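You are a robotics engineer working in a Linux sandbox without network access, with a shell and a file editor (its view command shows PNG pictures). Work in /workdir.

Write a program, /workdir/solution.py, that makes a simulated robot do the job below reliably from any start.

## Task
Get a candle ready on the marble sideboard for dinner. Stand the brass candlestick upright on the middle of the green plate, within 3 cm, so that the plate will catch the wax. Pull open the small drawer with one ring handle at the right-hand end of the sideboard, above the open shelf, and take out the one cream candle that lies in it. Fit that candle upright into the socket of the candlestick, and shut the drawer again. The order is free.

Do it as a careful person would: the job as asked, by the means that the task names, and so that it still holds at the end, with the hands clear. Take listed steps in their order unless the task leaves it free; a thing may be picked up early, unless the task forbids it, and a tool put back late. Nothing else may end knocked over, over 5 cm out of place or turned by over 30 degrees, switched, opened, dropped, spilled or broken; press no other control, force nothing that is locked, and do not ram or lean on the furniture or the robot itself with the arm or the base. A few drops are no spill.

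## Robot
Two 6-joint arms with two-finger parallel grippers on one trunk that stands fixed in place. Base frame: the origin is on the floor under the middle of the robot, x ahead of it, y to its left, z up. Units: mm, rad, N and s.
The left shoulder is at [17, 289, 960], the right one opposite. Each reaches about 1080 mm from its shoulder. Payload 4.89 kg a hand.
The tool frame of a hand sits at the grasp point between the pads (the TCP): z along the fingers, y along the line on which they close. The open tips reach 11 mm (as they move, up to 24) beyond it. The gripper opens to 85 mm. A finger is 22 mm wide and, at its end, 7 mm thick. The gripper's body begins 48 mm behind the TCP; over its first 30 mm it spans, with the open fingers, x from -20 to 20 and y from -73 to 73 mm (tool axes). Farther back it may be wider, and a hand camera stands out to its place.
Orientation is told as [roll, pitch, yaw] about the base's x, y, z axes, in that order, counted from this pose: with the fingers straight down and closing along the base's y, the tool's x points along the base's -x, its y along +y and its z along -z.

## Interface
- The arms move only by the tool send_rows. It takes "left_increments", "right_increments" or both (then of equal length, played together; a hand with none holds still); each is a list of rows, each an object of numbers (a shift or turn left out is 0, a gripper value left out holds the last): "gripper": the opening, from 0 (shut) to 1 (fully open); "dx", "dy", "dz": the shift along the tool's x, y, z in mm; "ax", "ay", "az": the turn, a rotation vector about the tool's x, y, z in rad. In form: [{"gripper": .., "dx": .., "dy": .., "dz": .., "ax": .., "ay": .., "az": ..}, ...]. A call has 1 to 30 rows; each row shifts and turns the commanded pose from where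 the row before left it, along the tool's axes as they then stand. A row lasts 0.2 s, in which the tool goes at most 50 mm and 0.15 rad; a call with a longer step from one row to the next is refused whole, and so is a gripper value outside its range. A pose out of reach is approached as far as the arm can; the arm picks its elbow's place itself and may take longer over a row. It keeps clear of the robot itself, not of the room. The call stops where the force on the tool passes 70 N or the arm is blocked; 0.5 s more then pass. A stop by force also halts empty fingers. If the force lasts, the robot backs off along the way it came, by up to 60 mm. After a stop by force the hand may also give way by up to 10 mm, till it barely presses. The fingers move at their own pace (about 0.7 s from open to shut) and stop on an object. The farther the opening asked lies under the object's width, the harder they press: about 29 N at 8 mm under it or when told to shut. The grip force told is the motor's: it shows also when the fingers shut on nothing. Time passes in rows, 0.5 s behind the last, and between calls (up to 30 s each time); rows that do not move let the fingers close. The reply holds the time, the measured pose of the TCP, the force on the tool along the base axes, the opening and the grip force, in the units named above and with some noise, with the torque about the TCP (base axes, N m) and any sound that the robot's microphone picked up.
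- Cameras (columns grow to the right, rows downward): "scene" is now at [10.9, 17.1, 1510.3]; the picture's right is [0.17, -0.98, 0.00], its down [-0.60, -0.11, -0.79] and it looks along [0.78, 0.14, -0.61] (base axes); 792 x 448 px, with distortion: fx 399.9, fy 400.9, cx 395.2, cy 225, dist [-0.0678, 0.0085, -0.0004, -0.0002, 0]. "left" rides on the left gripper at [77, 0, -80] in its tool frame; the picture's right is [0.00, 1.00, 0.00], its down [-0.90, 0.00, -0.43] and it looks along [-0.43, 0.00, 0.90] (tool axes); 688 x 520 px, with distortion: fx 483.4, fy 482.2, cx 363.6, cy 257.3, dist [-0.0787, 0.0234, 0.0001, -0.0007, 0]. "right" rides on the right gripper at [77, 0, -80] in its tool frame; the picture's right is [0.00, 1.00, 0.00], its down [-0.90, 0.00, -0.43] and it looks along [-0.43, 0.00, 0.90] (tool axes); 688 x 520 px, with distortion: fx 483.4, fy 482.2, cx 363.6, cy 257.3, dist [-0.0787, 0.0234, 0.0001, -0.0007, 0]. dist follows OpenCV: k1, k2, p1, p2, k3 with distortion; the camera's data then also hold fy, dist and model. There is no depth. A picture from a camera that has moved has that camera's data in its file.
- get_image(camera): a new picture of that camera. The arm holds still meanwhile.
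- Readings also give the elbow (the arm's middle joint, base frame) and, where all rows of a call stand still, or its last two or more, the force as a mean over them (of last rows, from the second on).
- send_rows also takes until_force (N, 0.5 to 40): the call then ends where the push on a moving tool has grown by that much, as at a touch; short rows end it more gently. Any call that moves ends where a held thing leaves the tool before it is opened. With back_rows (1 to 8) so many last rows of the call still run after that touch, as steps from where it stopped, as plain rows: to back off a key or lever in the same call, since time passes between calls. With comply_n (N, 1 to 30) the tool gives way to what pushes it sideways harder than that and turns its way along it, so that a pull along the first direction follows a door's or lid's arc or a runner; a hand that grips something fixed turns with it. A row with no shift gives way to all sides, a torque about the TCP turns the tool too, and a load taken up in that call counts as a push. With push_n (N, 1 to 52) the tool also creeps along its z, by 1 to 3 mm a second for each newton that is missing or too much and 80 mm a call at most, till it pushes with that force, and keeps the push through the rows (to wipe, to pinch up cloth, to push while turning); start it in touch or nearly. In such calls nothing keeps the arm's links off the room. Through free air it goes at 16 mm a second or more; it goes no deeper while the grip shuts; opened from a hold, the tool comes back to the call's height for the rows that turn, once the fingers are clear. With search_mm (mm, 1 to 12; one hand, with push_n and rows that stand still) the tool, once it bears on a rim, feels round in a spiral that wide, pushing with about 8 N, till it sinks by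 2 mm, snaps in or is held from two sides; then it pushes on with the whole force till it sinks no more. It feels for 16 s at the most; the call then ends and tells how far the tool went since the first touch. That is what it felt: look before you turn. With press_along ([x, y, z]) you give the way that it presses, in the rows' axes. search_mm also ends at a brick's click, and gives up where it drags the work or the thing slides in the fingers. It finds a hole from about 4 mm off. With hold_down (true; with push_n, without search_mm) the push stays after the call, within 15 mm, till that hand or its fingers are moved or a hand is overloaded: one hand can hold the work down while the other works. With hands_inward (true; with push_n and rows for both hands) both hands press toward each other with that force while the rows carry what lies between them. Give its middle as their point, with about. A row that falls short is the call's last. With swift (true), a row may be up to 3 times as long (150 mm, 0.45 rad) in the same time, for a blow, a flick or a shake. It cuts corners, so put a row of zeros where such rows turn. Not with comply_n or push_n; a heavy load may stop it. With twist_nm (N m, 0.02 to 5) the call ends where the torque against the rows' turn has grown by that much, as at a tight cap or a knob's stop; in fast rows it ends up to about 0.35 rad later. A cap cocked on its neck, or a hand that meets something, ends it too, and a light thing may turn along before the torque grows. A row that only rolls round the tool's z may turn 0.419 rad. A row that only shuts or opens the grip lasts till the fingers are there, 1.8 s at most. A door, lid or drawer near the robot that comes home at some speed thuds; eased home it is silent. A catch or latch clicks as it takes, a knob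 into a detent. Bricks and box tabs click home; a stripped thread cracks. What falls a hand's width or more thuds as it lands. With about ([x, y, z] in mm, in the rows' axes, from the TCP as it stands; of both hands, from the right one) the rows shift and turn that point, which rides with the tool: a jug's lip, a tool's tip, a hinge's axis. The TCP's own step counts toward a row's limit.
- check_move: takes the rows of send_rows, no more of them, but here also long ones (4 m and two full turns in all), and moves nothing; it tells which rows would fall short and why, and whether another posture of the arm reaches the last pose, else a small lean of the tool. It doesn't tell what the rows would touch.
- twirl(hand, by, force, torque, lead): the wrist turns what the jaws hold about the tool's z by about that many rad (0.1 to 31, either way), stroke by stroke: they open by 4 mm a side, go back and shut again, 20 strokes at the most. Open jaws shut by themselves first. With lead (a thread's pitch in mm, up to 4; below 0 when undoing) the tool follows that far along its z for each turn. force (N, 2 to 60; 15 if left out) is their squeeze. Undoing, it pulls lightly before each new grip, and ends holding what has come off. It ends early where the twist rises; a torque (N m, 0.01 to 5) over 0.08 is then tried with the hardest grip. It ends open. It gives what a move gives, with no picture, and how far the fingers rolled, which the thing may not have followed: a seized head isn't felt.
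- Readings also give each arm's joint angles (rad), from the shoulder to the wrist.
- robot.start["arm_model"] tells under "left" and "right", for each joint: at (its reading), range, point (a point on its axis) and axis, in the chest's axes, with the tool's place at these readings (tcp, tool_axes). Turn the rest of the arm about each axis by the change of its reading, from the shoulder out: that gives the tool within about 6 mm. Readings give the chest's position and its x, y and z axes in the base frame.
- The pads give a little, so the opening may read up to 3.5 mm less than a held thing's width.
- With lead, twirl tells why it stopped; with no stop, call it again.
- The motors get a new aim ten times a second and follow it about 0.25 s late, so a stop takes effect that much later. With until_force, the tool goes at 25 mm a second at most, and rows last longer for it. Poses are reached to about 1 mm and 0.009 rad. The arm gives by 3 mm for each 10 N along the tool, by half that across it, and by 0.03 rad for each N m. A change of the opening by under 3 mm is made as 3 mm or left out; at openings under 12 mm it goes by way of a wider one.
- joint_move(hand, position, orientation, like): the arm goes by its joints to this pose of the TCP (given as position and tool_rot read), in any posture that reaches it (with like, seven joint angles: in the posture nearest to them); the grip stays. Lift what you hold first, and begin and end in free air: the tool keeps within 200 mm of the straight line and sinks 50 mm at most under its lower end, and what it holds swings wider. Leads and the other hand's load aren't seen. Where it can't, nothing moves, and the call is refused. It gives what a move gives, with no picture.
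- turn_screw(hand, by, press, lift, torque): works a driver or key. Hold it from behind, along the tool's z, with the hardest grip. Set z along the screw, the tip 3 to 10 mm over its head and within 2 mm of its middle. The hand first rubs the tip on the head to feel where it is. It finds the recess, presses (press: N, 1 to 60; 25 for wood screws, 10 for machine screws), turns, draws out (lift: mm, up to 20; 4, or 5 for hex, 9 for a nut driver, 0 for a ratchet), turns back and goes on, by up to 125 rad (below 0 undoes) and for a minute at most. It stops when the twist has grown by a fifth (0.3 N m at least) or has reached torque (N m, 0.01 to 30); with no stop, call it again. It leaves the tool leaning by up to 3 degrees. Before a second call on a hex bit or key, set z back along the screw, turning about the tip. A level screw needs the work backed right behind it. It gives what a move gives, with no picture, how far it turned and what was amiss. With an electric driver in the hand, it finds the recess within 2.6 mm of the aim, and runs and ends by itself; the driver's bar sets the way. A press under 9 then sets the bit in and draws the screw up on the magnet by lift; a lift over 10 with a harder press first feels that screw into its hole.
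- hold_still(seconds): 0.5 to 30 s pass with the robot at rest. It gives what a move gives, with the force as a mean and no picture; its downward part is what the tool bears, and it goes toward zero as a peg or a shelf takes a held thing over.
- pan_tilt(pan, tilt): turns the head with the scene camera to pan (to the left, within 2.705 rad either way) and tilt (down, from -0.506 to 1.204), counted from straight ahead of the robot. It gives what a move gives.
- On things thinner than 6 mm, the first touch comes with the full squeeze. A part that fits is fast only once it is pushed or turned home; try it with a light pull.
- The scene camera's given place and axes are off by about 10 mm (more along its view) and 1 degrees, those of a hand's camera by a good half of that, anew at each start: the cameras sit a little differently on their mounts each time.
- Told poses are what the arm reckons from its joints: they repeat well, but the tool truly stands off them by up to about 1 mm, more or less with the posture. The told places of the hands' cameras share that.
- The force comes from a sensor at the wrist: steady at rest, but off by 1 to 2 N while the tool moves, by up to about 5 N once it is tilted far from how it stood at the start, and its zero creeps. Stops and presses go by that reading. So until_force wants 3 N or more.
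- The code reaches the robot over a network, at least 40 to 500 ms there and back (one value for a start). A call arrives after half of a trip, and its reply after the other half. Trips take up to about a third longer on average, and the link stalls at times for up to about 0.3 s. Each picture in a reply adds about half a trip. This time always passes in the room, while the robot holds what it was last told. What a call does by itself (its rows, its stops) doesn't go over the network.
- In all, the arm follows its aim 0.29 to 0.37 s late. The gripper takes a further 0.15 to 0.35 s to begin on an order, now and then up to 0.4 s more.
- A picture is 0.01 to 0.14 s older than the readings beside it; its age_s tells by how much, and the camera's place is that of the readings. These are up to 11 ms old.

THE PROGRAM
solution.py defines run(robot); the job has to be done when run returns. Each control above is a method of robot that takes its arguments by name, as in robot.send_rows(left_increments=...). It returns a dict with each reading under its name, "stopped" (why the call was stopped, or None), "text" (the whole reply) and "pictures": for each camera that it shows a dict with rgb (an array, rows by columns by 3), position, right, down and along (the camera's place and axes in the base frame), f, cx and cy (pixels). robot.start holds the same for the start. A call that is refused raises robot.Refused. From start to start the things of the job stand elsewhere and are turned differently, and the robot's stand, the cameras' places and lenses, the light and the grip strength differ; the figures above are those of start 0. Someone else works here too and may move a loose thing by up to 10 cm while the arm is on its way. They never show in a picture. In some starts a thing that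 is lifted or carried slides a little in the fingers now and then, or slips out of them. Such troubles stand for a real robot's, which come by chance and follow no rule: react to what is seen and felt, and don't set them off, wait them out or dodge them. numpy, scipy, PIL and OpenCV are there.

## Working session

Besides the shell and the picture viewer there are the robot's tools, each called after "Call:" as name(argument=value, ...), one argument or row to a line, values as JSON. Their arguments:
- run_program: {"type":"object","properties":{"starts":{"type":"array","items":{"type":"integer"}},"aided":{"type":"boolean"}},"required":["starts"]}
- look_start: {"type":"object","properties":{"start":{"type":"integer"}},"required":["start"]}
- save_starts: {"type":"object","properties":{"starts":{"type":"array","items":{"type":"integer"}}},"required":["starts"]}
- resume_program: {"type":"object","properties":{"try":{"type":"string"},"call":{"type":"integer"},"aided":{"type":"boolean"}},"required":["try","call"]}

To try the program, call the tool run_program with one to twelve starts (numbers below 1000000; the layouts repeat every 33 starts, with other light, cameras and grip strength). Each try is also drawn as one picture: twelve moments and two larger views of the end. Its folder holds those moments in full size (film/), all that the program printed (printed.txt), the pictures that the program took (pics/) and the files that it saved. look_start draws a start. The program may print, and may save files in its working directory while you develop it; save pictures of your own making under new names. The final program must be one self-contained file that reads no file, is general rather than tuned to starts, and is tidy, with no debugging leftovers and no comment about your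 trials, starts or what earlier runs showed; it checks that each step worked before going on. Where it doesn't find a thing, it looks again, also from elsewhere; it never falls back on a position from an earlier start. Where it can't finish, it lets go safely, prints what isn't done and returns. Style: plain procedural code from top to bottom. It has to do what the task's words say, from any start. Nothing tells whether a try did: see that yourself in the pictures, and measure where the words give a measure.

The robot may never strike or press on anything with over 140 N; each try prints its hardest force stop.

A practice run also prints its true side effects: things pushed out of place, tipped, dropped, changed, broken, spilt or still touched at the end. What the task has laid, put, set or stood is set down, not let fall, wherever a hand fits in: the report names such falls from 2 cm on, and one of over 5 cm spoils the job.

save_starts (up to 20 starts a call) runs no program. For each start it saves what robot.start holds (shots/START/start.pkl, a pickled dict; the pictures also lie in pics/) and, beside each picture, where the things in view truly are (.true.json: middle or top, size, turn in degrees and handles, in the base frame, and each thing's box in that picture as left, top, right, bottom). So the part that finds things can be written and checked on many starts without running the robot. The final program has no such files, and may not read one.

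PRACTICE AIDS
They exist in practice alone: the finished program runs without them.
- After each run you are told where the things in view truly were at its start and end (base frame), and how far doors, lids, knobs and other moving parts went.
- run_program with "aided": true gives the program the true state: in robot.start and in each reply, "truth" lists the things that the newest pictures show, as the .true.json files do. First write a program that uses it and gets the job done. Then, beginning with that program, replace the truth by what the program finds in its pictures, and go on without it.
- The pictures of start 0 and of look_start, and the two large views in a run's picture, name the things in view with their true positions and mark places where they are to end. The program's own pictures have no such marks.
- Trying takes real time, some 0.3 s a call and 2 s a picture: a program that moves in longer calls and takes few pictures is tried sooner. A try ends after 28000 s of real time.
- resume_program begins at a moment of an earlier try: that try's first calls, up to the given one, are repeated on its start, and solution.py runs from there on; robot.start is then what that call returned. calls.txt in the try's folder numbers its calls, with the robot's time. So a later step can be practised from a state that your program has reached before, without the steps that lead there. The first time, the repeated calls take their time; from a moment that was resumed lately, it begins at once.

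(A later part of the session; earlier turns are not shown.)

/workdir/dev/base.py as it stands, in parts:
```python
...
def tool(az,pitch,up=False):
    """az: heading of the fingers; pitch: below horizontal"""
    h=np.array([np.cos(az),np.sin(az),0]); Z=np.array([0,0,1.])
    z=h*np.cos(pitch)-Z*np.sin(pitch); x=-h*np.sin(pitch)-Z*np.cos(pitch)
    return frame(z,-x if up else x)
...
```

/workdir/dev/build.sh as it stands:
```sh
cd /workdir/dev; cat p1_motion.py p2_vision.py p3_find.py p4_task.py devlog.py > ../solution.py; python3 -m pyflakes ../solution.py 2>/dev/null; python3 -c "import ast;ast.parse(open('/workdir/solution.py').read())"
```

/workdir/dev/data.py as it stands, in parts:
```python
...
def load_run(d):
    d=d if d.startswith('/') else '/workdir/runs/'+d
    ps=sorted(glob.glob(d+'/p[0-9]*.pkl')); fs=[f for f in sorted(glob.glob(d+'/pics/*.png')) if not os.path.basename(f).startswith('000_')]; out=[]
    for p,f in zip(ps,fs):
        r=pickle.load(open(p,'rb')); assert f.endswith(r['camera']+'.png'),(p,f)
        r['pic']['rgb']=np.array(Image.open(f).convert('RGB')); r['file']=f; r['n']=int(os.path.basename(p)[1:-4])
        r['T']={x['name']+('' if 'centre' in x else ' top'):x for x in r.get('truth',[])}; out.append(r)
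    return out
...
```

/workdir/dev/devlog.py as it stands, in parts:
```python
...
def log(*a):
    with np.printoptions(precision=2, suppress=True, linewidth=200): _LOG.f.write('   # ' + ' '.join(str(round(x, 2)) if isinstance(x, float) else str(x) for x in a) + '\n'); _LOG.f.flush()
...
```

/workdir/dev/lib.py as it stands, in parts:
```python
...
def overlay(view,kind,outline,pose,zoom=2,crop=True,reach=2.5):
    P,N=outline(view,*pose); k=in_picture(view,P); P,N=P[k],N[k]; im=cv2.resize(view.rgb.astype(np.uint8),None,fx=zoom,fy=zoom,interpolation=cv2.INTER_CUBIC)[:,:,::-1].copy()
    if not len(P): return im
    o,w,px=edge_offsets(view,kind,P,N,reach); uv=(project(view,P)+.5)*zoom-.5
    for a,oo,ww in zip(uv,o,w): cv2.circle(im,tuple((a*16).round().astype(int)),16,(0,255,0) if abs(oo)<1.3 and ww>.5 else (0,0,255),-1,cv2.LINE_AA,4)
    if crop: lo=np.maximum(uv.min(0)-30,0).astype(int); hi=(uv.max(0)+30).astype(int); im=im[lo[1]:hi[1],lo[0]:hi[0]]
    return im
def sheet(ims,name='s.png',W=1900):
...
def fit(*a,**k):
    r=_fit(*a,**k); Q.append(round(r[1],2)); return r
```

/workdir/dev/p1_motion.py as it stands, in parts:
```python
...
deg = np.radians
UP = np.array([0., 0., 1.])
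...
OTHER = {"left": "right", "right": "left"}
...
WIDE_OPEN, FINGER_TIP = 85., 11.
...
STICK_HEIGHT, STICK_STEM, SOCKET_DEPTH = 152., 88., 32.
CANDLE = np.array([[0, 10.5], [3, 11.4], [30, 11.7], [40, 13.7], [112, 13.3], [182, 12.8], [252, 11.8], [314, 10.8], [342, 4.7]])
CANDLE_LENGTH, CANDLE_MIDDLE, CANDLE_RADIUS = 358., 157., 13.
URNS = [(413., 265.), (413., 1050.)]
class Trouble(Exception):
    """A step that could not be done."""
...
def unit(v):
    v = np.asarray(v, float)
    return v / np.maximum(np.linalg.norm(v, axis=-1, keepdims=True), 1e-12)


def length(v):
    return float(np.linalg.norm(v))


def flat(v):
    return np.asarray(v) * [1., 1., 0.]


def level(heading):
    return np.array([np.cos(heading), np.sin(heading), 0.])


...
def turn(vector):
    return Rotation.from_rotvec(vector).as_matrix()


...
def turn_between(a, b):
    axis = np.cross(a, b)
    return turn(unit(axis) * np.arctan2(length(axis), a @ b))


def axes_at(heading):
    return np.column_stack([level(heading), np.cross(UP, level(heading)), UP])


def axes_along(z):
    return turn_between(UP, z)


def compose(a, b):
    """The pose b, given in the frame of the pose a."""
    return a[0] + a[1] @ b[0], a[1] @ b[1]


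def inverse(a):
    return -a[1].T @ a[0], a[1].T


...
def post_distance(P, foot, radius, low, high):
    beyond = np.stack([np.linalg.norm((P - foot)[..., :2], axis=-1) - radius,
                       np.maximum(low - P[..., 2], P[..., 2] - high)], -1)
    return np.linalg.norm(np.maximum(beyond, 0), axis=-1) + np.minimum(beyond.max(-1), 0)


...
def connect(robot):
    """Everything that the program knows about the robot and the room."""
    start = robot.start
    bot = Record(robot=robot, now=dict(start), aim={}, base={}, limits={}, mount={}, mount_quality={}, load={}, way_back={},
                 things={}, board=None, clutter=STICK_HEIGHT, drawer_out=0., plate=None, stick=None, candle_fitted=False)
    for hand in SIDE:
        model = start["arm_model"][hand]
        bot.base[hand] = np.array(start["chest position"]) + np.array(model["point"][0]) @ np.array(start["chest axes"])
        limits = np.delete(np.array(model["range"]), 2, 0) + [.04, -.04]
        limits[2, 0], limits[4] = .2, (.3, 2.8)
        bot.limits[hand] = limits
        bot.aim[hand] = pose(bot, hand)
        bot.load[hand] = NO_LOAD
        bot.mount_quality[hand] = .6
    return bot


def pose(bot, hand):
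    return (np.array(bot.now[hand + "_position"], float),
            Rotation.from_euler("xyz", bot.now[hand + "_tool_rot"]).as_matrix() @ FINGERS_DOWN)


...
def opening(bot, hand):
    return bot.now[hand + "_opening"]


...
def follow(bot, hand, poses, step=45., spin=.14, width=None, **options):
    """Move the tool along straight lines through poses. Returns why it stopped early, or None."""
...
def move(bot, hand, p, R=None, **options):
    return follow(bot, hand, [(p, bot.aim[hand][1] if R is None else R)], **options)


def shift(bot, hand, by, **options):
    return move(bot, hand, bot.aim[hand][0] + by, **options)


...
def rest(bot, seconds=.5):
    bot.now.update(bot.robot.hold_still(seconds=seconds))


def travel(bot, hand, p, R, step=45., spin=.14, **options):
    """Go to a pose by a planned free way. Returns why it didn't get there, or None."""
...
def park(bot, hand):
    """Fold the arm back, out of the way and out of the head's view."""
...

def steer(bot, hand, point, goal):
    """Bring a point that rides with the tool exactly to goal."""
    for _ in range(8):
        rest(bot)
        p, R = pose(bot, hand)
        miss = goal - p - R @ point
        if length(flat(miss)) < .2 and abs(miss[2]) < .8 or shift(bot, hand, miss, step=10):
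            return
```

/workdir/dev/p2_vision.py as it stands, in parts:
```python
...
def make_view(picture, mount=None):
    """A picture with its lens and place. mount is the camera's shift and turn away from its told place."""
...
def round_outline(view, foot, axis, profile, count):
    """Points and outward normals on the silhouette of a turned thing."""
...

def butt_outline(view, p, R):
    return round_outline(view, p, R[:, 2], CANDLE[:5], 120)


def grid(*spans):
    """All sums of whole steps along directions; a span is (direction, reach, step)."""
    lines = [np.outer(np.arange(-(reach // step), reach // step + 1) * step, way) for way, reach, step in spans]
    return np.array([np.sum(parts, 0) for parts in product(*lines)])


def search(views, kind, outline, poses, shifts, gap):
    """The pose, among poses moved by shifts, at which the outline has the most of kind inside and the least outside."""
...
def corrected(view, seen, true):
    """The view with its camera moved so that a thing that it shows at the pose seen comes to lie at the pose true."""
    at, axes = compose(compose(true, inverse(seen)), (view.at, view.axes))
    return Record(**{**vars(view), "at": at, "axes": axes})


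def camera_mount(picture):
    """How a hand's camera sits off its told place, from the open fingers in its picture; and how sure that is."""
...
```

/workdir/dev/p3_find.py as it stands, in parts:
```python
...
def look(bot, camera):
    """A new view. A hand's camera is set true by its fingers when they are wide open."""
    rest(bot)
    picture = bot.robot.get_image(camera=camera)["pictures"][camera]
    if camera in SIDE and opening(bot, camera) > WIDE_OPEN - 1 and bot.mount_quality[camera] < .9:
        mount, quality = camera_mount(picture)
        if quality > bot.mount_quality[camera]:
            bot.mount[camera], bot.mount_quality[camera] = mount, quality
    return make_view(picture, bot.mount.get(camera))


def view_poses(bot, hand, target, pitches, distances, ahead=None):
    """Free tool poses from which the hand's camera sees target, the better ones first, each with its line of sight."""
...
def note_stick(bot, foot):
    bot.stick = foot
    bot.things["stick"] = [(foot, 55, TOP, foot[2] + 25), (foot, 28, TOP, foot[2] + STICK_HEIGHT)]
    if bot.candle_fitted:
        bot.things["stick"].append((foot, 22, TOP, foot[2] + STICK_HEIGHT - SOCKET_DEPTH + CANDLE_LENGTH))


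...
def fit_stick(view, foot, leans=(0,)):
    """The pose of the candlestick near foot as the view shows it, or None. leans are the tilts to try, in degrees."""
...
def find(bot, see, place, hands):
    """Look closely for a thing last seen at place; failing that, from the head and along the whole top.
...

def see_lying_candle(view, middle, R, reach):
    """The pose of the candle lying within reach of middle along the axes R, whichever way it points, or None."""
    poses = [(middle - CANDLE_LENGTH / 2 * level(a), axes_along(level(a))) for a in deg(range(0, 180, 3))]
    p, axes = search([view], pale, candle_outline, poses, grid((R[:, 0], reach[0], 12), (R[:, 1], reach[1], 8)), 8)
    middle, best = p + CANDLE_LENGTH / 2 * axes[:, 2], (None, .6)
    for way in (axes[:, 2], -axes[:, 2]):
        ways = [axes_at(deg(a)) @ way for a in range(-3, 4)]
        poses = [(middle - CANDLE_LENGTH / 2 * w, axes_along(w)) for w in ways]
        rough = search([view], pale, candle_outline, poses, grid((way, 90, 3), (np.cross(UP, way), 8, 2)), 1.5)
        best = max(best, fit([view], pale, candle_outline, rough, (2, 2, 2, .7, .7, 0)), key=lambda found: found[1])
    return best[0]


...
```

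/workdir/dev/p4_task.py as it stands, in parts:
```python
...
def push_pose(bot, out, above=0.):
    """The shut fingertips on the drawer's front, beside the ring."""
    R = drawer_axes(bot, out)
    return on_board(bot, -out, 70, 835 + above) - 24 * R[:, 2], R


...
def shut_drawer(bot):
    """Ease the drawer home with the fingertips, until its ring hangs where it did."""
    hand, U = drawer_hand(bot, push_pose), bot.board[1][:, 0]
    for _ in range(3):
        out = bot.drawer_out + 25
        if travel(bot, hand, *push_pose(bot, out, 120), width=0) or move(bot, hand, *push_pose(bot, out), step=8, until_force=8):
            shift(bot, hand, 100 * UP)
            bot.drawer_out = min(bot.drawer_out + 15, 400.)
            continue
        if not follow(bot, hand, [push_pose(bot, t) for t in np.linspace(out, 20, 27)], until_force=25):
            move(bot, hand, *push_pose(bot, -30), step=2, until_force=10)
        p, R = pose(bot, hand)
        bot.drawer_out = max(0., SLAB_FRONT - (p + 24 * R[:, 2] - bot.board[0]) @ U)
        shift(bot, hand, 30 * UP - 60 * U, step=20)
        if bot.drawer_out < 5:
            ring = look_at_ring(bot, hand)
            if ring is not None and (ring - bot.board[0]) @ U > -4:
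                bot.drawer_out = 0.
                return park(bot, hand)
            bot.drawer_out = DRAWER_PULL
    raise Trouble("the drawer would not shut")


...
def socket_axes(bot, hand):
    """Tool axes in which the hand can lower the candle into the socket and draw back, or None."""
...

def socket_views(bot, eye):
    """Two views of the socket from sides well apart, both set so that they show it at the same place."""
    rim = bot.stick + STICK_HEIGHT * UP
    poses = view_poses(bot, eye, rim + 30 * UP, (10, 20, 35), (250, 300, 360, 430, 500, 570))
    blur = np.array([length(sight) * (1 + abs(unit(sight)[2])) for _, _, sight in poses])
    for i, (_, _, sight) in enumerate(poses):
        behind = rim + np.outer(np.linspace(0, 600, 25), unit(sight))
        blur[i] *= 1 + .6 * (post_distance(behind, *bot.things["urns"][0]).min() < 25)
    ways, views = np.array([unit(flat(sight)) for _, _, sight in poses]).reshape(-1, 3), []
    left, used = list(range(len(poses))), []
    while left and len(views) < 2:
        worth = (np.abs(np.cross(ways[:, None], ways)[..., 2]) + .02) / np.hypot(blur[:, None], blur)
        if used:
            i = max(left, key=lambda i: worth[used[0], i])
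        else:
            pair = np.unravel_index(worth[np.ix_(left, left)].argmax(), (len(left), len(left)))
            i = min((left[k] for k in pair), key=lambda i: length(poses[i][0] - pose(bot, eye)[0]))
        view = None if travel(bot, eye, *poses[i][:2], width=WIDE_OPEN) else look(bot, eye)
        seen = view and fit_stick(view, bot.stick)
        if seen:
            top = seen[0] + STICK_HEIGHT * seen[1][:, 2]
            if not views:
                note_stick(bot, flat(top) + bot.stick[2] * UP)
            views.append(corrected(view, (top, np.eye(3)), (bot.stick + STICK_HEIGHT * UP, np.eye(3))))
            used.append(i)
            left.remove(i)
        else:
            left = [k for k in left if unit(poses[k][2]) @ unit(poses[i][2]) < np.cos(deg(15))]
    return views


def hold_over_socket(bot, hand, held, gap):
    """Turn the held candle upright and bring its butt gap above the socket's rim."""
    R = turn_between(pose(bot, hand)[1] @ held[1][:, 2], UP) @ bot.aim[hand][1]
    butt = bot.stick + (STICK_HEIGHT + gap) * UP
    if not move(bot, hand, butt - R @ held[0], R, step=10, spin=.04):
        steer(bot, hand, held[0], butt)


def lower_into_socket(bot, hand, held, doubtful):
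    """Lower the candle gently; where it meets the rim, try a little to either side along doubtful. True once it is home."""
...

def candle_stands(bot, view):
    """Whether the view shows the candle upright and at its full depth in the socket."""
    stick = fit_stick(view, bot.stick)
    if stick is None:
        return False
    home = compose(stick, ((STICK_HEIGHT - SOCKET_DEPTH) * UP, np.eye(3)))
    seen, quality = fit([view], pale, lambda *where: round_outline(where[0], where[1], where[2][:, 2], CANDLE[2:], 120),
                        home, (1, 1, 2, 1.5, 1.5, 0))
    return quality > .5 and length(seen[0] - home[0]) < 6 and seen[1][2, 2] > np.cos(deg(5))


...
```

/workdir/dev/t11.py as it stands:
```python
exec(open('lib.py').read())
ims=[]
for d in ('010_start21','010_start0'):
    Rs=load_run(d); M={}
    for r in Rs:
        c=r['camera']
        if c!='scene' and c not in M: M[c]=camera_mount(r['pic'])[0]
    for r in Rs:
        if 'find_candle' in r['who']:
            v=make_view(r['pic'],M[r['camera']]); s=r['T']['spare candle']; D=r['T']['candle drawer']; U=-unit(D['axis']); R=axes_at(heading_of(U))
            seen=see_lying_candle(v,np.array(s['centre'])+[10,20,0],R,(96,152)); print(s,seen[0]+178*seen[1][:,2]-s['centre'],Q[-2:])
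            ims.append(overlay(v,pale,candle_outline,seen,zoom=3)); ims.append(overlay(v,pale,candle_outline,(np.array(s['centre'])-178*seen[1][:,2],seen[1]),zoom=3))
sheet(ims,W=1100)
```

View /workdir/dev/s.png

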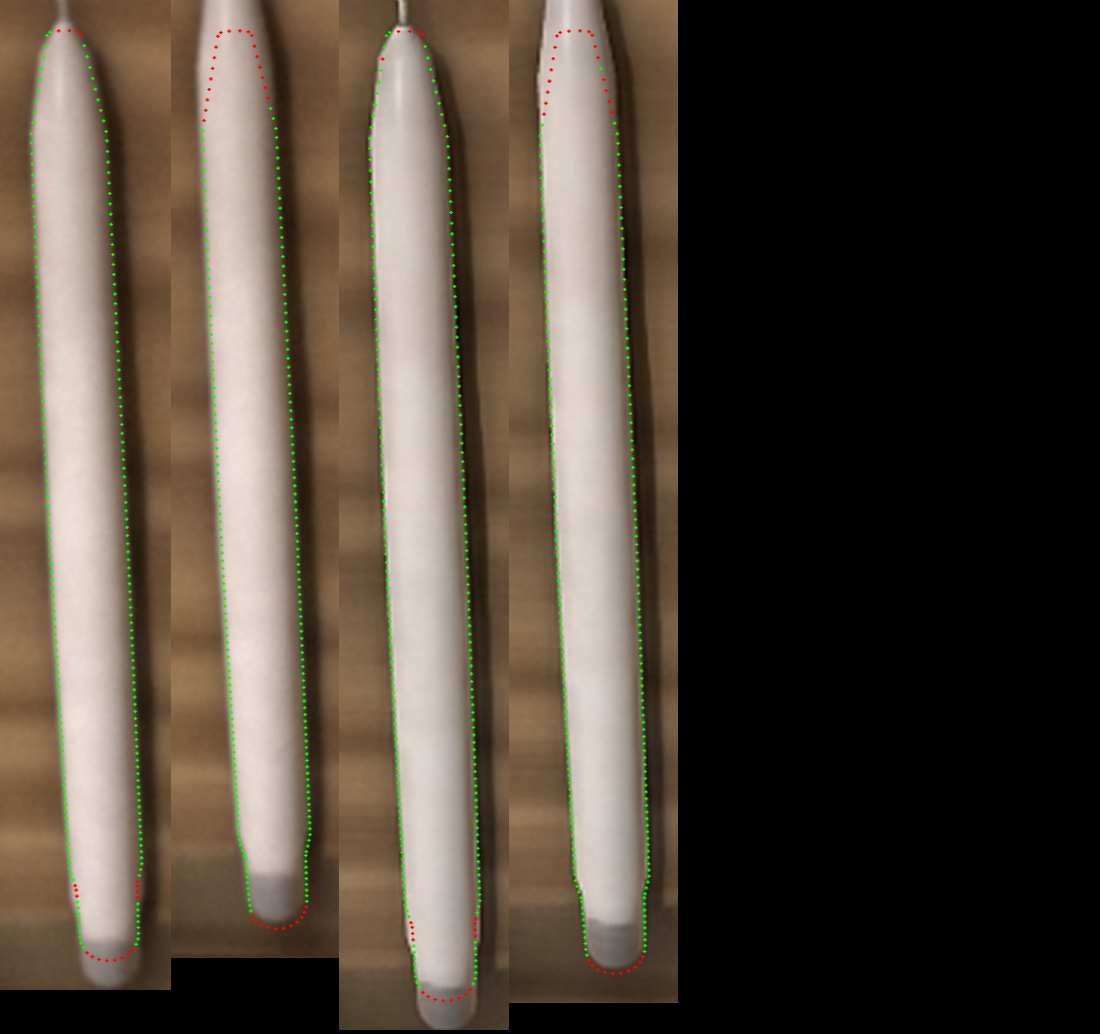

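```bash
cd /workdir/dev; python3 - <<'E'
s=open('p1_motion.py').read()
s=s.replace("[252, 11.8], [314, 10.8], [342, 4.7]])","[252, 11.8], [328, 10.6],\n                   [343, 8.4], [355, 4.4]])")
s=s.replace("CANDLE_RADIUS = 358., 157., 13.","CANDLE_RADIUS = 356., 160., 13.")
s=s.replace("bot.mount_quality[hand] = .6","bot.mount_quality[hand] = .68")
a=s.index('def steer(')
s=s[:a]+'''def steer(bot, hand, point, goal):
    """Bring a point that rides with the tool to goal, as nearly as the arm can."""
    for gain in (1., .7, .5, .5, .5, .5):
        rest(bot)
        p, R = pose(bot, hand)
        miss = goal - p - R @ point
        log('miss', miss)
        if length(flat(miss)) < .45 and abs(miss[2]) < 1.2 or shift(bot, hand, gain * miss, step=10):
            return
'''
open('p1_motion.py','w').write(s)
s=open('p3_find.py').read()
s=s.replace("bot.mount_quality[camera] < .9:","bot.mount_quality[camera] < .93:")
a=s.index('def see_lying_candle(')
s=s[:a]+'''def fit_candle_ends(views, outline, rough, slack):
    """Fit the candle's sides, find its ends along them, and fit it again."""
    seen, _ = fit(views, pale, outline, rough, slack)
    seen = search(views, pale, outline, [seen], grid((seen[1][:, 2], 60, 1)), 1.5)
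    return fit(views, pale, outline, seen, slack, (4, 2.5, 2.5))


def see_lying_candle(view, middle, R, reach):
    """The pose of the candle lying within reach of middle along the axes R, whichever way it points, or None."""
    poses = [(middle - CANDLE_LENGTH / 2 * level(a), axes_along(level(a))) for a in deg(range(0, 180, 3))]
    p, axes = search([view], pale, candle_outline, poses, grid((R[:, 0], reach[0], 12), (R[:, 1], reach[1], 8)), 8)
    middle, best = p + CANDLE_LENGTH / 2 * axes[:, 2], (None, .6)
    for way in (axes[:, 2], -axes[:, 2]):
        ways = [axes_at(deg(a)) @ way for a in range(-3, 4)]
        poses = [(middle - CANDLE_LENGTH / 2 * w, axes_along(w)) for w in ways]
        rough = search([view], pale, candle_outline, poses, grid((way, 90, 6), (np.cross(UP, way), 8, 2)), 2)
        best = max(best, fit_candle_ends([view], candle_outline, rough, (2, 2, 2, .7, .7, 0)), key=lambda found: found[1])
    return best[0]


def see_held_candle(views, tool, held):
    """The pose of the candle in a hand at the pose tool. It may have slid and swivelled since it sat there at held."""
    p, R = compose(tool, held)
    across = tool[1][:, 1]
    grip = p + (tool[0] - p) @ R[:, 2] * R[:, 2]
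    poses = [(grip + Q @ (p - grip), Q @ R) for Q in [turn(across * deg(a)) for a in range(-15, 16)]]
    shifts = grid((R[:, 2], 30, 10), (across, 10, 2), (np.cross(R[:, 2], across), 9, 3))
    seen, quality = fit_candle_ends(views, butt_outline, search(views, pale, butt_outline, poses, shifts, 3), (3, 3, 3, 1.5, 1.5, 0))
    return seen if quality > .55 else None
'''
open('p3_find.py','w').write(s)
s=open('p4_task.py').read()
a=s.index('def socket_views('); b=s.index('def candle_stands(')
s=s[:a]+'''def socket_views(bot, eye):
    """Two views of the socket from sides well apart, both set so that they show it at its noted place."""
    rim = bot.stick + STICK_HEIGHT * UP
    poses = view_poses(bot, eye, rim + 30 * UP, (10, 20, 35), (250, 300, 360, 430, 500, 570))
    sights = np.array([sight for _, _, sight in poses]).reshape(-1, 3)
    behind = rim + unit(sights)[:, None] * np.linspace(0, 600, 25)[:, None]
    before_urn = post_distance(behind, *bot.things["urns"][0]).min(1) < 25
    blur = np.linalg.norm(sights, axis=1) * (1 - unit(sights)[:, 2]) * (1 + .6 * before_urn)
    ways = unit(flat(sights))
    worth = (np.abs(np.cross(ways[:, None], ways)[..., 2]) + .02) / np.hypot(blur[:, None], blur)
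    untried, found = np.ones(len(poses), bool), []
    while untried.any() and len(found) < 2:
        if found:
            i = (worth[found[0][0]] * untried).argmax()
        else:
            pair = np.unravel_index((worth * np.outer(untried, untried)).argmax(), worth.shape)
            i = min(pair, key=lambda k: length(poses[k][0] - pose(bot, eye)[0]))
        untried &= unit(sights) @ unit(sights[i]) < np.cos(deg(8))
        if not travel(bot, eye, *poses[i][:2], width=WIDE_OPEN):
            view = look(bot, eye)
            seen = fit_stick(view, bot.stick)
            if seen is not None:
                found.append((i, view, seen[0] + STICK_HEIGHT * seen[1][:, 2]))
    if found:
        rim = np.average([top for _, _, top in found], 0, [blur[i] ** -4 for i, _, _ in found])
        note_stick(bot, flat(rim) + bot.stick[2] * UP)
    return [corrected(view, (top, np.eye(3)), (bot.stick + STICK_HEIGHT * UP, np.eye(3))) for _, view, top in found]


def hold_over_socket(bot, hand, held, gap):
    """Turn the held candle upright over the socket and bring its butt gently down to gap above the rim."""
    now = compose(pose(bot, hand), held)
    R = turn_between(now[1][:, 2], UP) @ bot.aim[hand][1]
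    rim = bot.stick + STICK_HEIGHT * UP
    height = max(now[0][2] - rim[2], gap)
    shift(bot, hand, (rim[2] + height - now[0][2]) * UP, step=5)
    move(bot, hand, rim + height * UP - R @ held[0], R, step=10, spin=.04)
    if height > gap + 1 and shift(bot, hand, (gap - height) * UP, step=4, until_force=5):
        shift(bot, hand, gap * UP, step=5)


def lower_into_socket(bot, hand, held, doubtful):
    """Lower the candle gently; where it meets the rim, try a little to either side along doubtful. True once it is home."""
    rim = bot.stick + STICK_HEIGHT * UP
    for nudge in (0, 1.2, -1.2):
        steer(bot, hand, held[0], rim + 3 * UP + nudge * doubtful)
        depth = 0.
        for push in (4, 10):
            touched = shift(bot, hand, (depth - SOCKET_DEPTH - 12) * UP, step=2, until_force=push)
            rest(bot)
            depth = rim[2] - compose(pose(bot, hand), held)[0][2]
            log('nudge', nudge, 'depth', depth, compose(pose(bot, hand), held)[0] - rim, touched and touched[:20])
            if opening(bot, hand) < 18:
                return False
            if depth < 4 or not touched:
                break
        if touched and depth > SOCKET_DEPTH - 8:
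            return True
        shift(bot, hand, (max(depth, 0) + 3.5) * UP, step=5)
        if abs(depth) > 4:
            break
    shift(bot, hand, 5 * UP, step=5)
    return False


def insert_candle(bot, hand, held):
    """Carry the candle over the socket, line it up by the other hand's camera and lower it in. False if it is lost."""
    eye, over_socket = OTHER[hand], False
    for _ in range(10):
        if not over_socket:
            R = socket_axes(bot, hand)
            over_socket = R is not None and not travel(bot, hand, bot.stick + (STICK_HEIGHT + 45) * UP - R @ held[0], R, 30, .1)
        if opening(bot, hand) < 18:
            return False
        views = socket_views(bot, eye) if over_socket else []
        if not views:
            park(bot, find(bot, see_stick, bot.stick, [eye]))
            over_socket = False
            continue
        seen = see_held_candle(views, pose(bot, hand), held)
        if seen is None:
            shift(bot, hand, 10 * UP, step=5)
            continue
        held = compose(inverse(pose(bot, hand)), seen)
        log('candle over socket', seen[0] - bot.stick - STICK_HEIGHT * UP, np.degrees(seen[1][:2, 2]), 'held', held[0], held[1][:, 2])
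        if length(seen[0] - bot.stick - (STICK_HEIGHT + 8) * UP) > 8 or seen[1][2, 2] < np.cos(deg(1.5)):
            hold_over_socket(bot, hand, held, 8)
            continue
        hold_over_socket(bot, hand, held, 4)
        if lower_into_socket(bot, hand, held, unit(sum(unit(flat(bot.stick - view.at)) for view in views))):
            return True
    raise Trouble("the candle would not go into the socket")


'''+s[b:]
s=s.replace("""        if not follow(bot, hand, [push_pose(bot, t) for t in np.linspace(out, 20, 27)], until_force=25):
            move(bot, hand, *push_pose(bot, -30), step=2, until_force=10)""","""        if not follow(bot, hand, [push_pose(bot, t) for t in np.linspace(out, 8, 27)], until_force=25):
            move(bot, hand, *push_pose(bot, -18), step=.9, until_force=8)""")
open('p4_task.py','w').write(s)
E
python3 t11.py; cat > t12.py <<'E'
import sys
exec(open('lib.py').read())
d=sys.argv[1]; Rs=load_run(d); M={}; B={}
for r in Rs:
    c=r['camera']
    if c!='scene' and r[c+'_opening']>84 and B.get(c,0)<.93:
        m,q=camera_mount(r['pic'])
        if q>B.get(c,.68): M[c],B[c]=m,q
S=[r for r in Rs if 'socket_views' in r['who']]; ims=[]
for a,b in zip(S[::2],S[1::2]):
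    st=a['T']['brass candlestick']; foot=np.array([*st['centre'][:2],936.]); vs=[]
    for r in (a,b):
        v=make_view(r['pic'],M[r['camera']]); seen=fit_stick(v,foot); top=seen[0]+152*seen[1][:,2]; vs.append(corrected(v,(top,np.eye(3)),(foot+152*UP,np.eye(3)))); ims.append(overlay(v,brass,stick_outline,seen,zoom=3))
    c=b['T']['spare candle']; h='left' if a['camera']=='right' else 'right'; tool=pose(Record(now=b),h); g=np.array(c['centre'])-178*UP
    seen=see_held_candle(vs,tool,compose(inverse(tool),(g+[3,-4,15],np.eye(3)))); print(Q[-1],seen[0]-foot-152*UP,seen[0]+178*seen[1][:,2]-c['centre'])
    for v in vs: ims.append(overlay(v,pale,butt_outline,seen,zoom=3))
sheet(ims)
E
python3 t12.py 010_start21; sh build.sh
```

```text
{'name': 'spare candle', 'centre': [620.0, 219.0, 806.0], 'size': [27.0, 27.0, 356.0], 'yaw': -45.0, 'tilt': 91, 'foot_top_z': [788.0, 825.0]} [-3.29 -3.61  1.89] [0.99, 0.99]
{'name': 'spare candle', 'centre': [593.0, -234.0, 806.0], 'size': [27.0, 27.0, 356.0], 'yaw': -90.0, 'tilt': 91, 'foot_top_z': [788.0, 825.0]} [-2.15 -0.01 -0.56] [0.99, 0.99]
0.77 [ 0.71 -2.75 33.81] [ 1.21 -0.    0.79]
0.8 [ 1.94 -1.73  0.8 ] [-0.46 -0.18  0.59]
0.76 [ 2.92 -0.08  5.7 ] [-0.82  0.69 -0.36]
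```

View /workdir/dev/s.png

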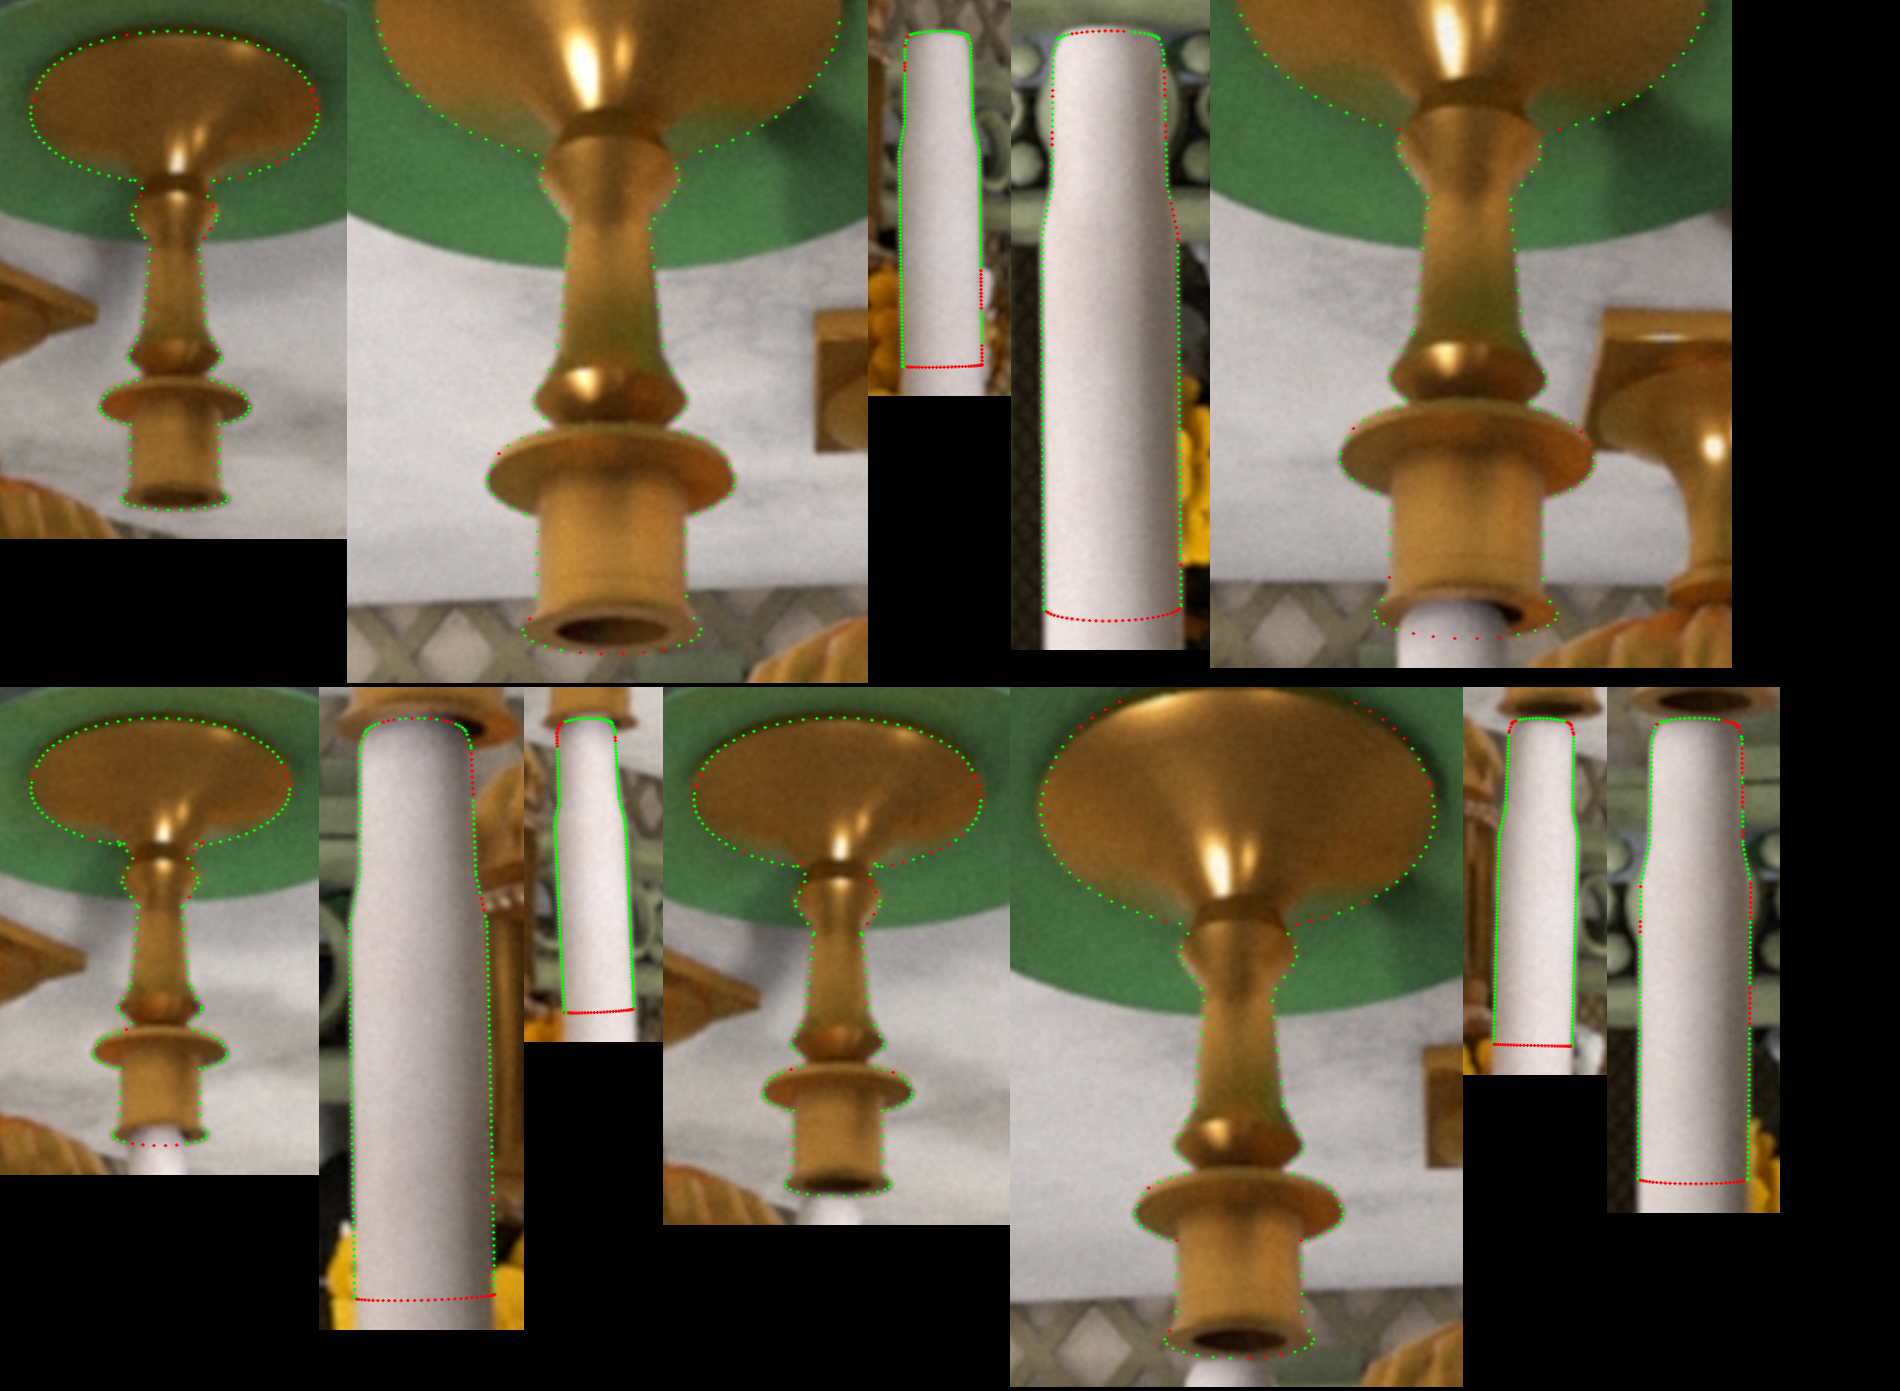

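```bash
cd /workdir/dev; python3 - <<'E'
s=open('p2_vision.py').read()
s=s.replace('''def butt_outline(view, p, R):
    return round_outline(view, p, R[:, 2], CANDLE[:5], 120)
''','''def candle_part_outline(view, p, R, low, high):
    P, N = round_outline(view, p, R[:, 2], CANDLE, 300)
    heights = (P - p) @ R[:, 2]
    return P[(heights > low) & (heights < high)], N[(heights > low) & (heights < high)]


def butt_outline(view, p, R):
    return candle_part_outline(view, p, R, -1, 115)


def fitted_outline(view, p, R):
    return candle_part_outline(view, p, R, SOCKET_DEPTH + 2, 250)
''')
open('p2_vision.py','w').write(s)
s=open('p4_task.py').read()
s=s.replace('''    seen, quality = fit([view], pale, lambda *where: round_outline(where[0], where[1], where[2][:, 2], CANDLE[2:], 120),
                        home, (1, 1, 2, 1.5, 1.5, 0))
''','''    seen, quality = fit([view], pale, fitted_outline, home, (1, 1, 2, 1.5, 1.5, 0))
''')
open('p4_task.py','w').write(s)
E
python3 t12.py 010_start0; sh build.sh
```

```text
0.9 [-1.09 -4.34 30.12] [-0.39 -0.42  0.12]
0.83 [ 0.43 -0.13  8.34] [-1.51 -0.34  0.34]
```

Call:
run_program(
  starts=[2,18,15,5,1,16],
  aided=true,
)

```text
start 2: the program ran to its end; ended at 368 s after 155 calls; force stops 0; side effects: none; picture: runs/011_start2/film.png
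truly, at the start (base frame, mm): candle drawer middle [1034.0, -195.0, 818.0], slid to 0.0 (shut 0.0, open 400.0); brass candlestick middle [1040.0, 290.0, 1006.0], turned -104.0 degrees; side plate top [952.0, -201.0, 936.0], turned -47.0 degrees
truly, at the end (base frame, mm): candle drawer middle [1034.0, -195.0, 818.0], slid to -0.0 (shut 0.0, open 400.0); brass candlestick middle [951.0, -200.0, 1012.0], turned -174.0 degrees; side plate top [952.0, -201.0, 936.0], turned -47.0 degrees; spare candle middle [951.0, -200.0, 1234.0], turned 119.0 degrees; candlestick socket top [951.0, -200.0, 1056.0], turned -174.0 degrees
truly, parts that move: candle drawer slides from 0 (shut) to 400 (open) mm: 0 at the start, 0 to 380.7 on the way, -0 at the end; candle drawer ring turns from 0 (shut) to 120 (open) degrees: 0 at the start, 0 to 77 on the way, 1.6 at the end; silver drawer ring turns from 0 (shut) to 120 (open) degrees: 0 at the start, 0 to 0 on the way, 0 at the end; drawer key turns from 0 (shut) to 90 (open) degrees: -0 at the start, -0 to -0 on the way, -0 at the end; silver drawer slides from 0 (shut) to 400 (open) mm: 0 at the start, 0 to 0 on the way, 0 at the end
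The candle stands ready on the plate and the drawer is shut.

start 18: the program ran to its end; ended at 299 s after 116 calls; force stops 0; side effects: none; picture: runs/011_start18/film.png
truly, at the start (base frame, mm): candle drawer middle [984.0, -145.0, 818.0], slid to 0.0 (shut 0.0, open 400.0); brass candlestick middle [971.0, 431.0, 1006.0], turned 59.0 degrees; side plate top [843.0, 240.0, 936.0], turned 0.0 degrees; candlestick socket top [971.0, 431.0, 1050.0], turned 59.0 degrees
truly, at the end (base frame, mm): candle drawer middle [984.0, -145.0, 818.0], slid to -0.0 (shut 0.0, open 400.0); brass candlestick middle [847.0, 240.0, 1012.0], turned 46.0 degrees; side plate top [843.0, 240.0, 936.0], turned 0.0 degrees; spare candle middle [846.0, 239.0, 1234.0], turned 32.0 degrees; candlestick socket top [847.0, 240.0, 1056.0], turned 46.0 degrees
truly, parts that move: candle drawer slides from 0 (shut) to 400 (open) mm: 0 at the start, 0 to 383.3 on the way, -0 at the end; candle drawer ring turns from 0 (shut) to 120 (open) degrees: 0 at the start, 0 to 73.1 on the way, 1.6 at the end; silver drawer ring turns from 0 (shut) to 120 (open) degrees: 0 at the start, 0 to 0 on the way, 0 at the end; drawer key turns from 0 (shut) to 90 (open) degrees: -0 at the start, -0 to -0 on the way, -0 at the end; silver drawer slides from 0 (shut) to 400 (open) mm: 0 at the start, 0 to 0 on the way, 0 at the end
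The candle stands ready on the plate and the drawer is shut.

start 15: the program ran to its end; ended at 282 s after 122 calls; force stops 0; side effects: none; picture: runs/011_start15/film.png
truly, at the start (base frame, mm): candle drawer middle [833.0, 629.0, 818.0], slid to 0.0 (shut 0.0, open 400.0); brass candlestick middle [415.0, 809.0, 1006.0], turned 3.0 degrees; side plate top [746.0, 630.0, 936.0], turned -98.0 degrees; candlestick socket top [415.0, 809.0, 1050.0], turned 3.0 degrees
truly, at the end (base frame, mm): candle drawer middle [833.0, 629.0, 818.0], slid to -0.0 (shut 0.0, open 400.0); brass candlestick middle [746.0, 632.0, 1012.0], turned -37.0 degrees; side plate top [746.0, 630.0, 936.0], turned -98.0 degrees; spare candle middle [747.0, 632.0, 1234.0], turned 62.0 degrees; candlestick socket top [746.0, 632.0, 1056.0], turned -37.0 degrees; candle drawer ring middle [669.0, 464.0, 833.0], turned to 1.7 degrees (shut 0.0, open 120.0)
truly, parts that move: candle drawer slides from 0 (shut) to 400 (open) mm: 0 at the start, 0 to 381.4 on the way, -0 at the end; candle drawer ring turns from 0 (shut) to 120 (open) degrees: 0 at the start, 0 to 76 on the way, 1.7 at the end; silver drawer ring turns from 0 (shut) to 120 (open) degrees: 0 at the start, 0 to 0 on the way, 0 at the end; drawer key turns from 0 (shut) to 90 (open) degrees: -0 at the start, -0 to -0 on the way, -0 at the end; silver drawer slides from 0 (shut) to 400 (open) mm: 0 at the start, 0 to 0 on the way, 0 at the end
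The candle stands ready on the plate and the drawer is shut.

start 5: the program ran to its end; ended at 286 s after 119 calls; force stops 0; side effects: none; picture: runs/011_start5/film.png
truly, at the start (base frame, mm): candle drawer middle [984.0, -245.0, 818.0], slid to 0.0 (shut 0.0, open 400.0); brass candlestick middle [884.0, 263.0, 1006.0], turned 128.0 degrees; side plate top [898.0, -154.0, 936.0], turned -44.0 degrees
truly, at the end (base frame, mm): candle drawer middle [984.0, -245.0, 818.0], slid to -0.0 (shut 0.0, open 400.0); brass candlestick middle [901.0, -155.0, 1012.0], turned 107.0 degrees; side plate top [898.0, -154.0, 936.0], turned -44.0 degrees; spare candle middle [901.0, -155.0, 1234.0], turned 122.0 degrees; candlestick socket top [901.0, -155.0, 1056.0], turned 107.0 degrees
truly, parts that move: candle drawer slides from 0 (shut) to 400 (open) mm: 0 at the start, 0 to 382.8 on the way, -0 at the end; candle drawer ring turns from 0 (shut) to 120 (open) degrees: 0 at the start, 0 to 77.2 on the way, 1.6 at the end; silver drawer ring turns from 0 (shut) to 120 (open) degrees: 0 at the start, 0 to 0 on the way, 0 at the end; drawer key turns from 0 (shut) to 90 (open) degrees: -0 at the start, -0 to -0 on the way, -0 at the end; silver drawer slides from 0 (shut) to 400 (open) mm: 0 at the start, 0 to 0 on the way, 0 at the end
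The candle stands ready on the plate and the drawer is shut.

start 1: the program ran to its end; ended at 304 s after 119 calls; force stops 0; side effects: none; picture: runs/011_start1/film.png
truly, at the start (base frame, mm): candle drawer middle [934.0, -195.0, 818.0], slid to 0.0 (shut 0.0, open 400.0); brass candlestick middle [850.0, 416.0, 1006.0], turned -58.0 degrees; side plate top [854.0, 72.0, 936.0], turned -117.0 degrees; candlestick socket top [850.0, 416.0, 1050.0], turned -58.0 degrees
truly, at the end (base frame, mm): candle drawer middle [934.0, -195.0, 818.0], slid to -0.0 (shut 0.0, open 400.0); brass candlestick middle [855.0, 73.0, 1012.0], turned -82.0 degrees; side plate top [854.0, 72.0, 936.0], turned -117.0 degrees; spare candle middle [855.0, 73.0, 1234.0], turned 137.0 degrees; candlestick socket top [855.0, 73.0, 1056.0], turned -82.0 degrees
truly, parts that move: candle drawer slides from 0 (shut) to 400 (open) mm: 0 at the start, 0 to 382.8 on the way, -0 at the end; candle drawer ring turns from 0 (shut) to 120 (open) degrees: 0 at the start, 0 to 82 on the way, 1.6 at the end; drawer key turns from 0 (shut) to 90 (open) degrees: -0 at the start, -0 to -0 on the way, -0 at the end; silver drawer ring turns from 0 (shut) to 120 (open) degrees: 0 at the start, 0 to 0 on the way, 0 at the end; silver drawer slides from 0 (shut) to 400 (open) mm: 0 at the start, 0 to 0 on the way, 0 at the end
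The candle stands ready on the plate and the drawer is shut.

start 16: the program ran to its end; ended at 276 s after 123 calls; force stops 0; side effects: none; picture: runs/011_start16/film.png
truly, at the start (base frame, mm): candle drawer middle [763.0, 558.0, 818.0], slid to 0.0 (shut 0.0, open 400.0); brass candlestick middle [412.0, 848.0, 1006.0], turned -1.0 degrees; side plate top [589.0, 612.0, 936.0], turned 116.0 degrees; candlestick socket top [412.0, 848.0, 1050.0], turned -1.0 degrees
truly, at the end (base frame, mm): candle drawer middle [763.0, 558.0, 818.0], slid to -0.0 (shut 0.0, open 400.0); brass candlestick middle [589.0, 614.0, 1012.0], turned -31.0 degrees; side plate top [589.0, 612.0, 936.0], turned 116.0 degrees; spare candle middle [588.0, 613.0, 1234.0], turned 75.0 degrees; candlestick socket top [589.0, 614.0, 1056.0], turned -31.0 degrees; side plate middle [589.0, 612.0, 940.0], turned 116.0 degrees; candle drawer ring middle [598.0, 393.0, 833.0], turned to 1.6 degrees (shut 0.0, open 120.0); silver drawer ring middle [274.0, 719.0, 832.0], turned to 0.0 degrees (shut 0.0, open 120.0)
truly, parts that move: candle drawer slides from 0 (shut) to 400 (open) mm: 0 at the start, 0 to 383.8 on the way, -0 at the end; candle drawer ring turns from 0 (shut) to 120 (open) degrees: 0 at the start, 0 to 83.5 on the way, 1.6 at the end; silver drawer ring turns from 0 (shut) to 120 (open) degrees: 0 at the start, 0 to 0 on the way, 0 at the end; drawer key turns from 0 (shut) to 90 (open) degrees: -0 at the start, -0 to -0 on the way, -0 at the end; silver drawer slides from 0 (shut) to 400 (open) mm: 0 at the start, 0 to 0 on the way, 0 at the end
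The candle stands ready on the plate and the drawer is shut.
```

```bash
cd /workdir; cat > dev/summ.py <<'E'
import sys,re,glob,numpy as np
for d in sorted(sum([glob.glob('/workdir/runs/'+a) for a in sys.argv[1:]],[])):
    L=open(d+'/log.txt').read().split('\n'); q={}; ev=[]; big=(0,'')
    for l in L:
        m=re.match(r'   # fit (\S+) ([\d.]+)',l)
        if m and m[1]!='finger': q.setdefault(m[1],[]).append(int(float(m[2])*100))
        m=re.match(r'   # nudge (\S+) depth (\S+) (\[.*?\])',l)
        if m: ev.append('n%s:%.0f'%(m[1],float(m[2]))+(re.sub(r'\s+',' ',m[3]) if float(m[2])<20 else ''))
        m=re.match(r'   # candle over socket (\[.*?\]) (\[.*?\])',l)
        if m: ev.append('o'+re.sub(r'\s+',' ',m[1]+m[2]))
        m=re.match(r'(\d+) (\S+) t(\d+) .* F\[(.*?)\]',l)
        if m:
            f=np.linalg.norm(eval(m[4])); big=max(big,(round(f),m[1]+m[2][-30:]))
            if 'heard' in l: ev.append(m[1]+':'+re.search(r'heard: (\w+)',l)[1])
            if 'stopped' in l and 'changed by as much' not in l: ev.append('\n     STOP '+m[1]+' '+m[2]+' '+l[l.index('stopped'):][:130]+'\n    ')
    n=lambda s: sum(s in l and 'set_fingers' in l for l in L)
    print(d.split('/')[-1],'sticks',n('take_stick'),'rings',n('open_drawer')//2,'candles',n('take_candle'),'F',big,L[-2].strip()); print('   ',' '.join('%s:%s'%(k,','.join(map(str,v))) for k,v in q.items())); print('   ',*ev)
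E
python3 dev/summ.py '011_*'
```

```text
011_start1 sticks 1 rings 1 candles 1 F (7, '53open_drawer') # cpu 23.09
    slab:100,82 plate:81,98,81,87,84 stick:95,7,7,93,82,81,92,98,96,90,98,90,82 ring:80,90,88 candle:62,63,96,97,100 butt:93,93,90,90 fitted:90
    o[ 0.42 0.4 44.57][0.11 0.7 ] o[-0.08 1.01 8.02][ 0.15 -0.12] n0:32 n0:32
011_start15 sticks 1 rings 1 candles 1 F (12, '54open_drawer') # cpu 25.02
    slab:99,100 plate:50,99,64,86,89 stick:95,5,94,89,87,85,77,86,80,78,86,78 ring:78,90,88 candle:53,53,99,99,100 butt:93,93,92,92 fitted:95
    o[-0.65 0.68 40.43][ 1.59 -0.34] o[-0.19 -0.07 6.71][ 0.04 -0.1 ] n0:32 n0:32
011_start16 sticks 1 rings 1 candles 1 F (14, '111shut_drawer') # cpu 23.35
    slab:100,100 plate:51,94,80,88,87 stick:88,14,94,84,84,91,80,84,87,82,76,79 ring:84,88,85 candle:55,59,99,99,100 butt:99,98,74,83 fitted:97
    o[-6.58 -1.13 44.05][ 2.91 -0.15] o[-1.7 -0.7 6.62][-0.15 -0.17] n0:35 n0:35
011_start18 sticks 1 rings 1 candles 1 F (10, '24d_stick>carry_stick>shift>move') # cpu 21.35
    slab:100,81 plate:89,97,79,87,82 stick:95,65,90,80,87,98,96,92,97,83,78 ring:78,89,89 candle:54,56,99,99,100 butt:90,90,67,90 fitted:90
    o[-4.52 1.59 40.84][ 0.58 -0.59] o[-0.17 0.71 6.29][-0.13 0.09] n0:32 n0:33
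011_start2 sticks 2 rings 1 candles 1 F (13, '28d_stick>carry_stick>shift>move') # cpu 21.75
    slab:100,81 plate:73,100,100,84,90,90 stick:97,8,93,89,75,94,73,66,89,83,98,98,86,82,82,83,85 ring:81,91,86 candle:61,56,99,99,100 butt:86,85,88,88 fitted:100,99,69
    o[-2.75 -1.4 43.54][0.24 0.64] o[0.07 0.78 8.25][ 0.26 -0.21] n0:32 n0:32
011_start5 sticks 1 rings 1 candles 1 F (7, '52open_drawer') # cpu 23.75
    slab:100,82 plate:59,100,84,90,90 stick:69,11,11,91,81,79,94,93,90,93,88,84,88 ring:82,89,86 candle:56,56,99,99,100 butt:96,96,83,83 fitted:65
    o[-5.28 -6.66 40.17][3.08 3.4 ] o[ 0.82 -0.8 4.49][ 0.14 -0.01] n0:32 n0:32
```

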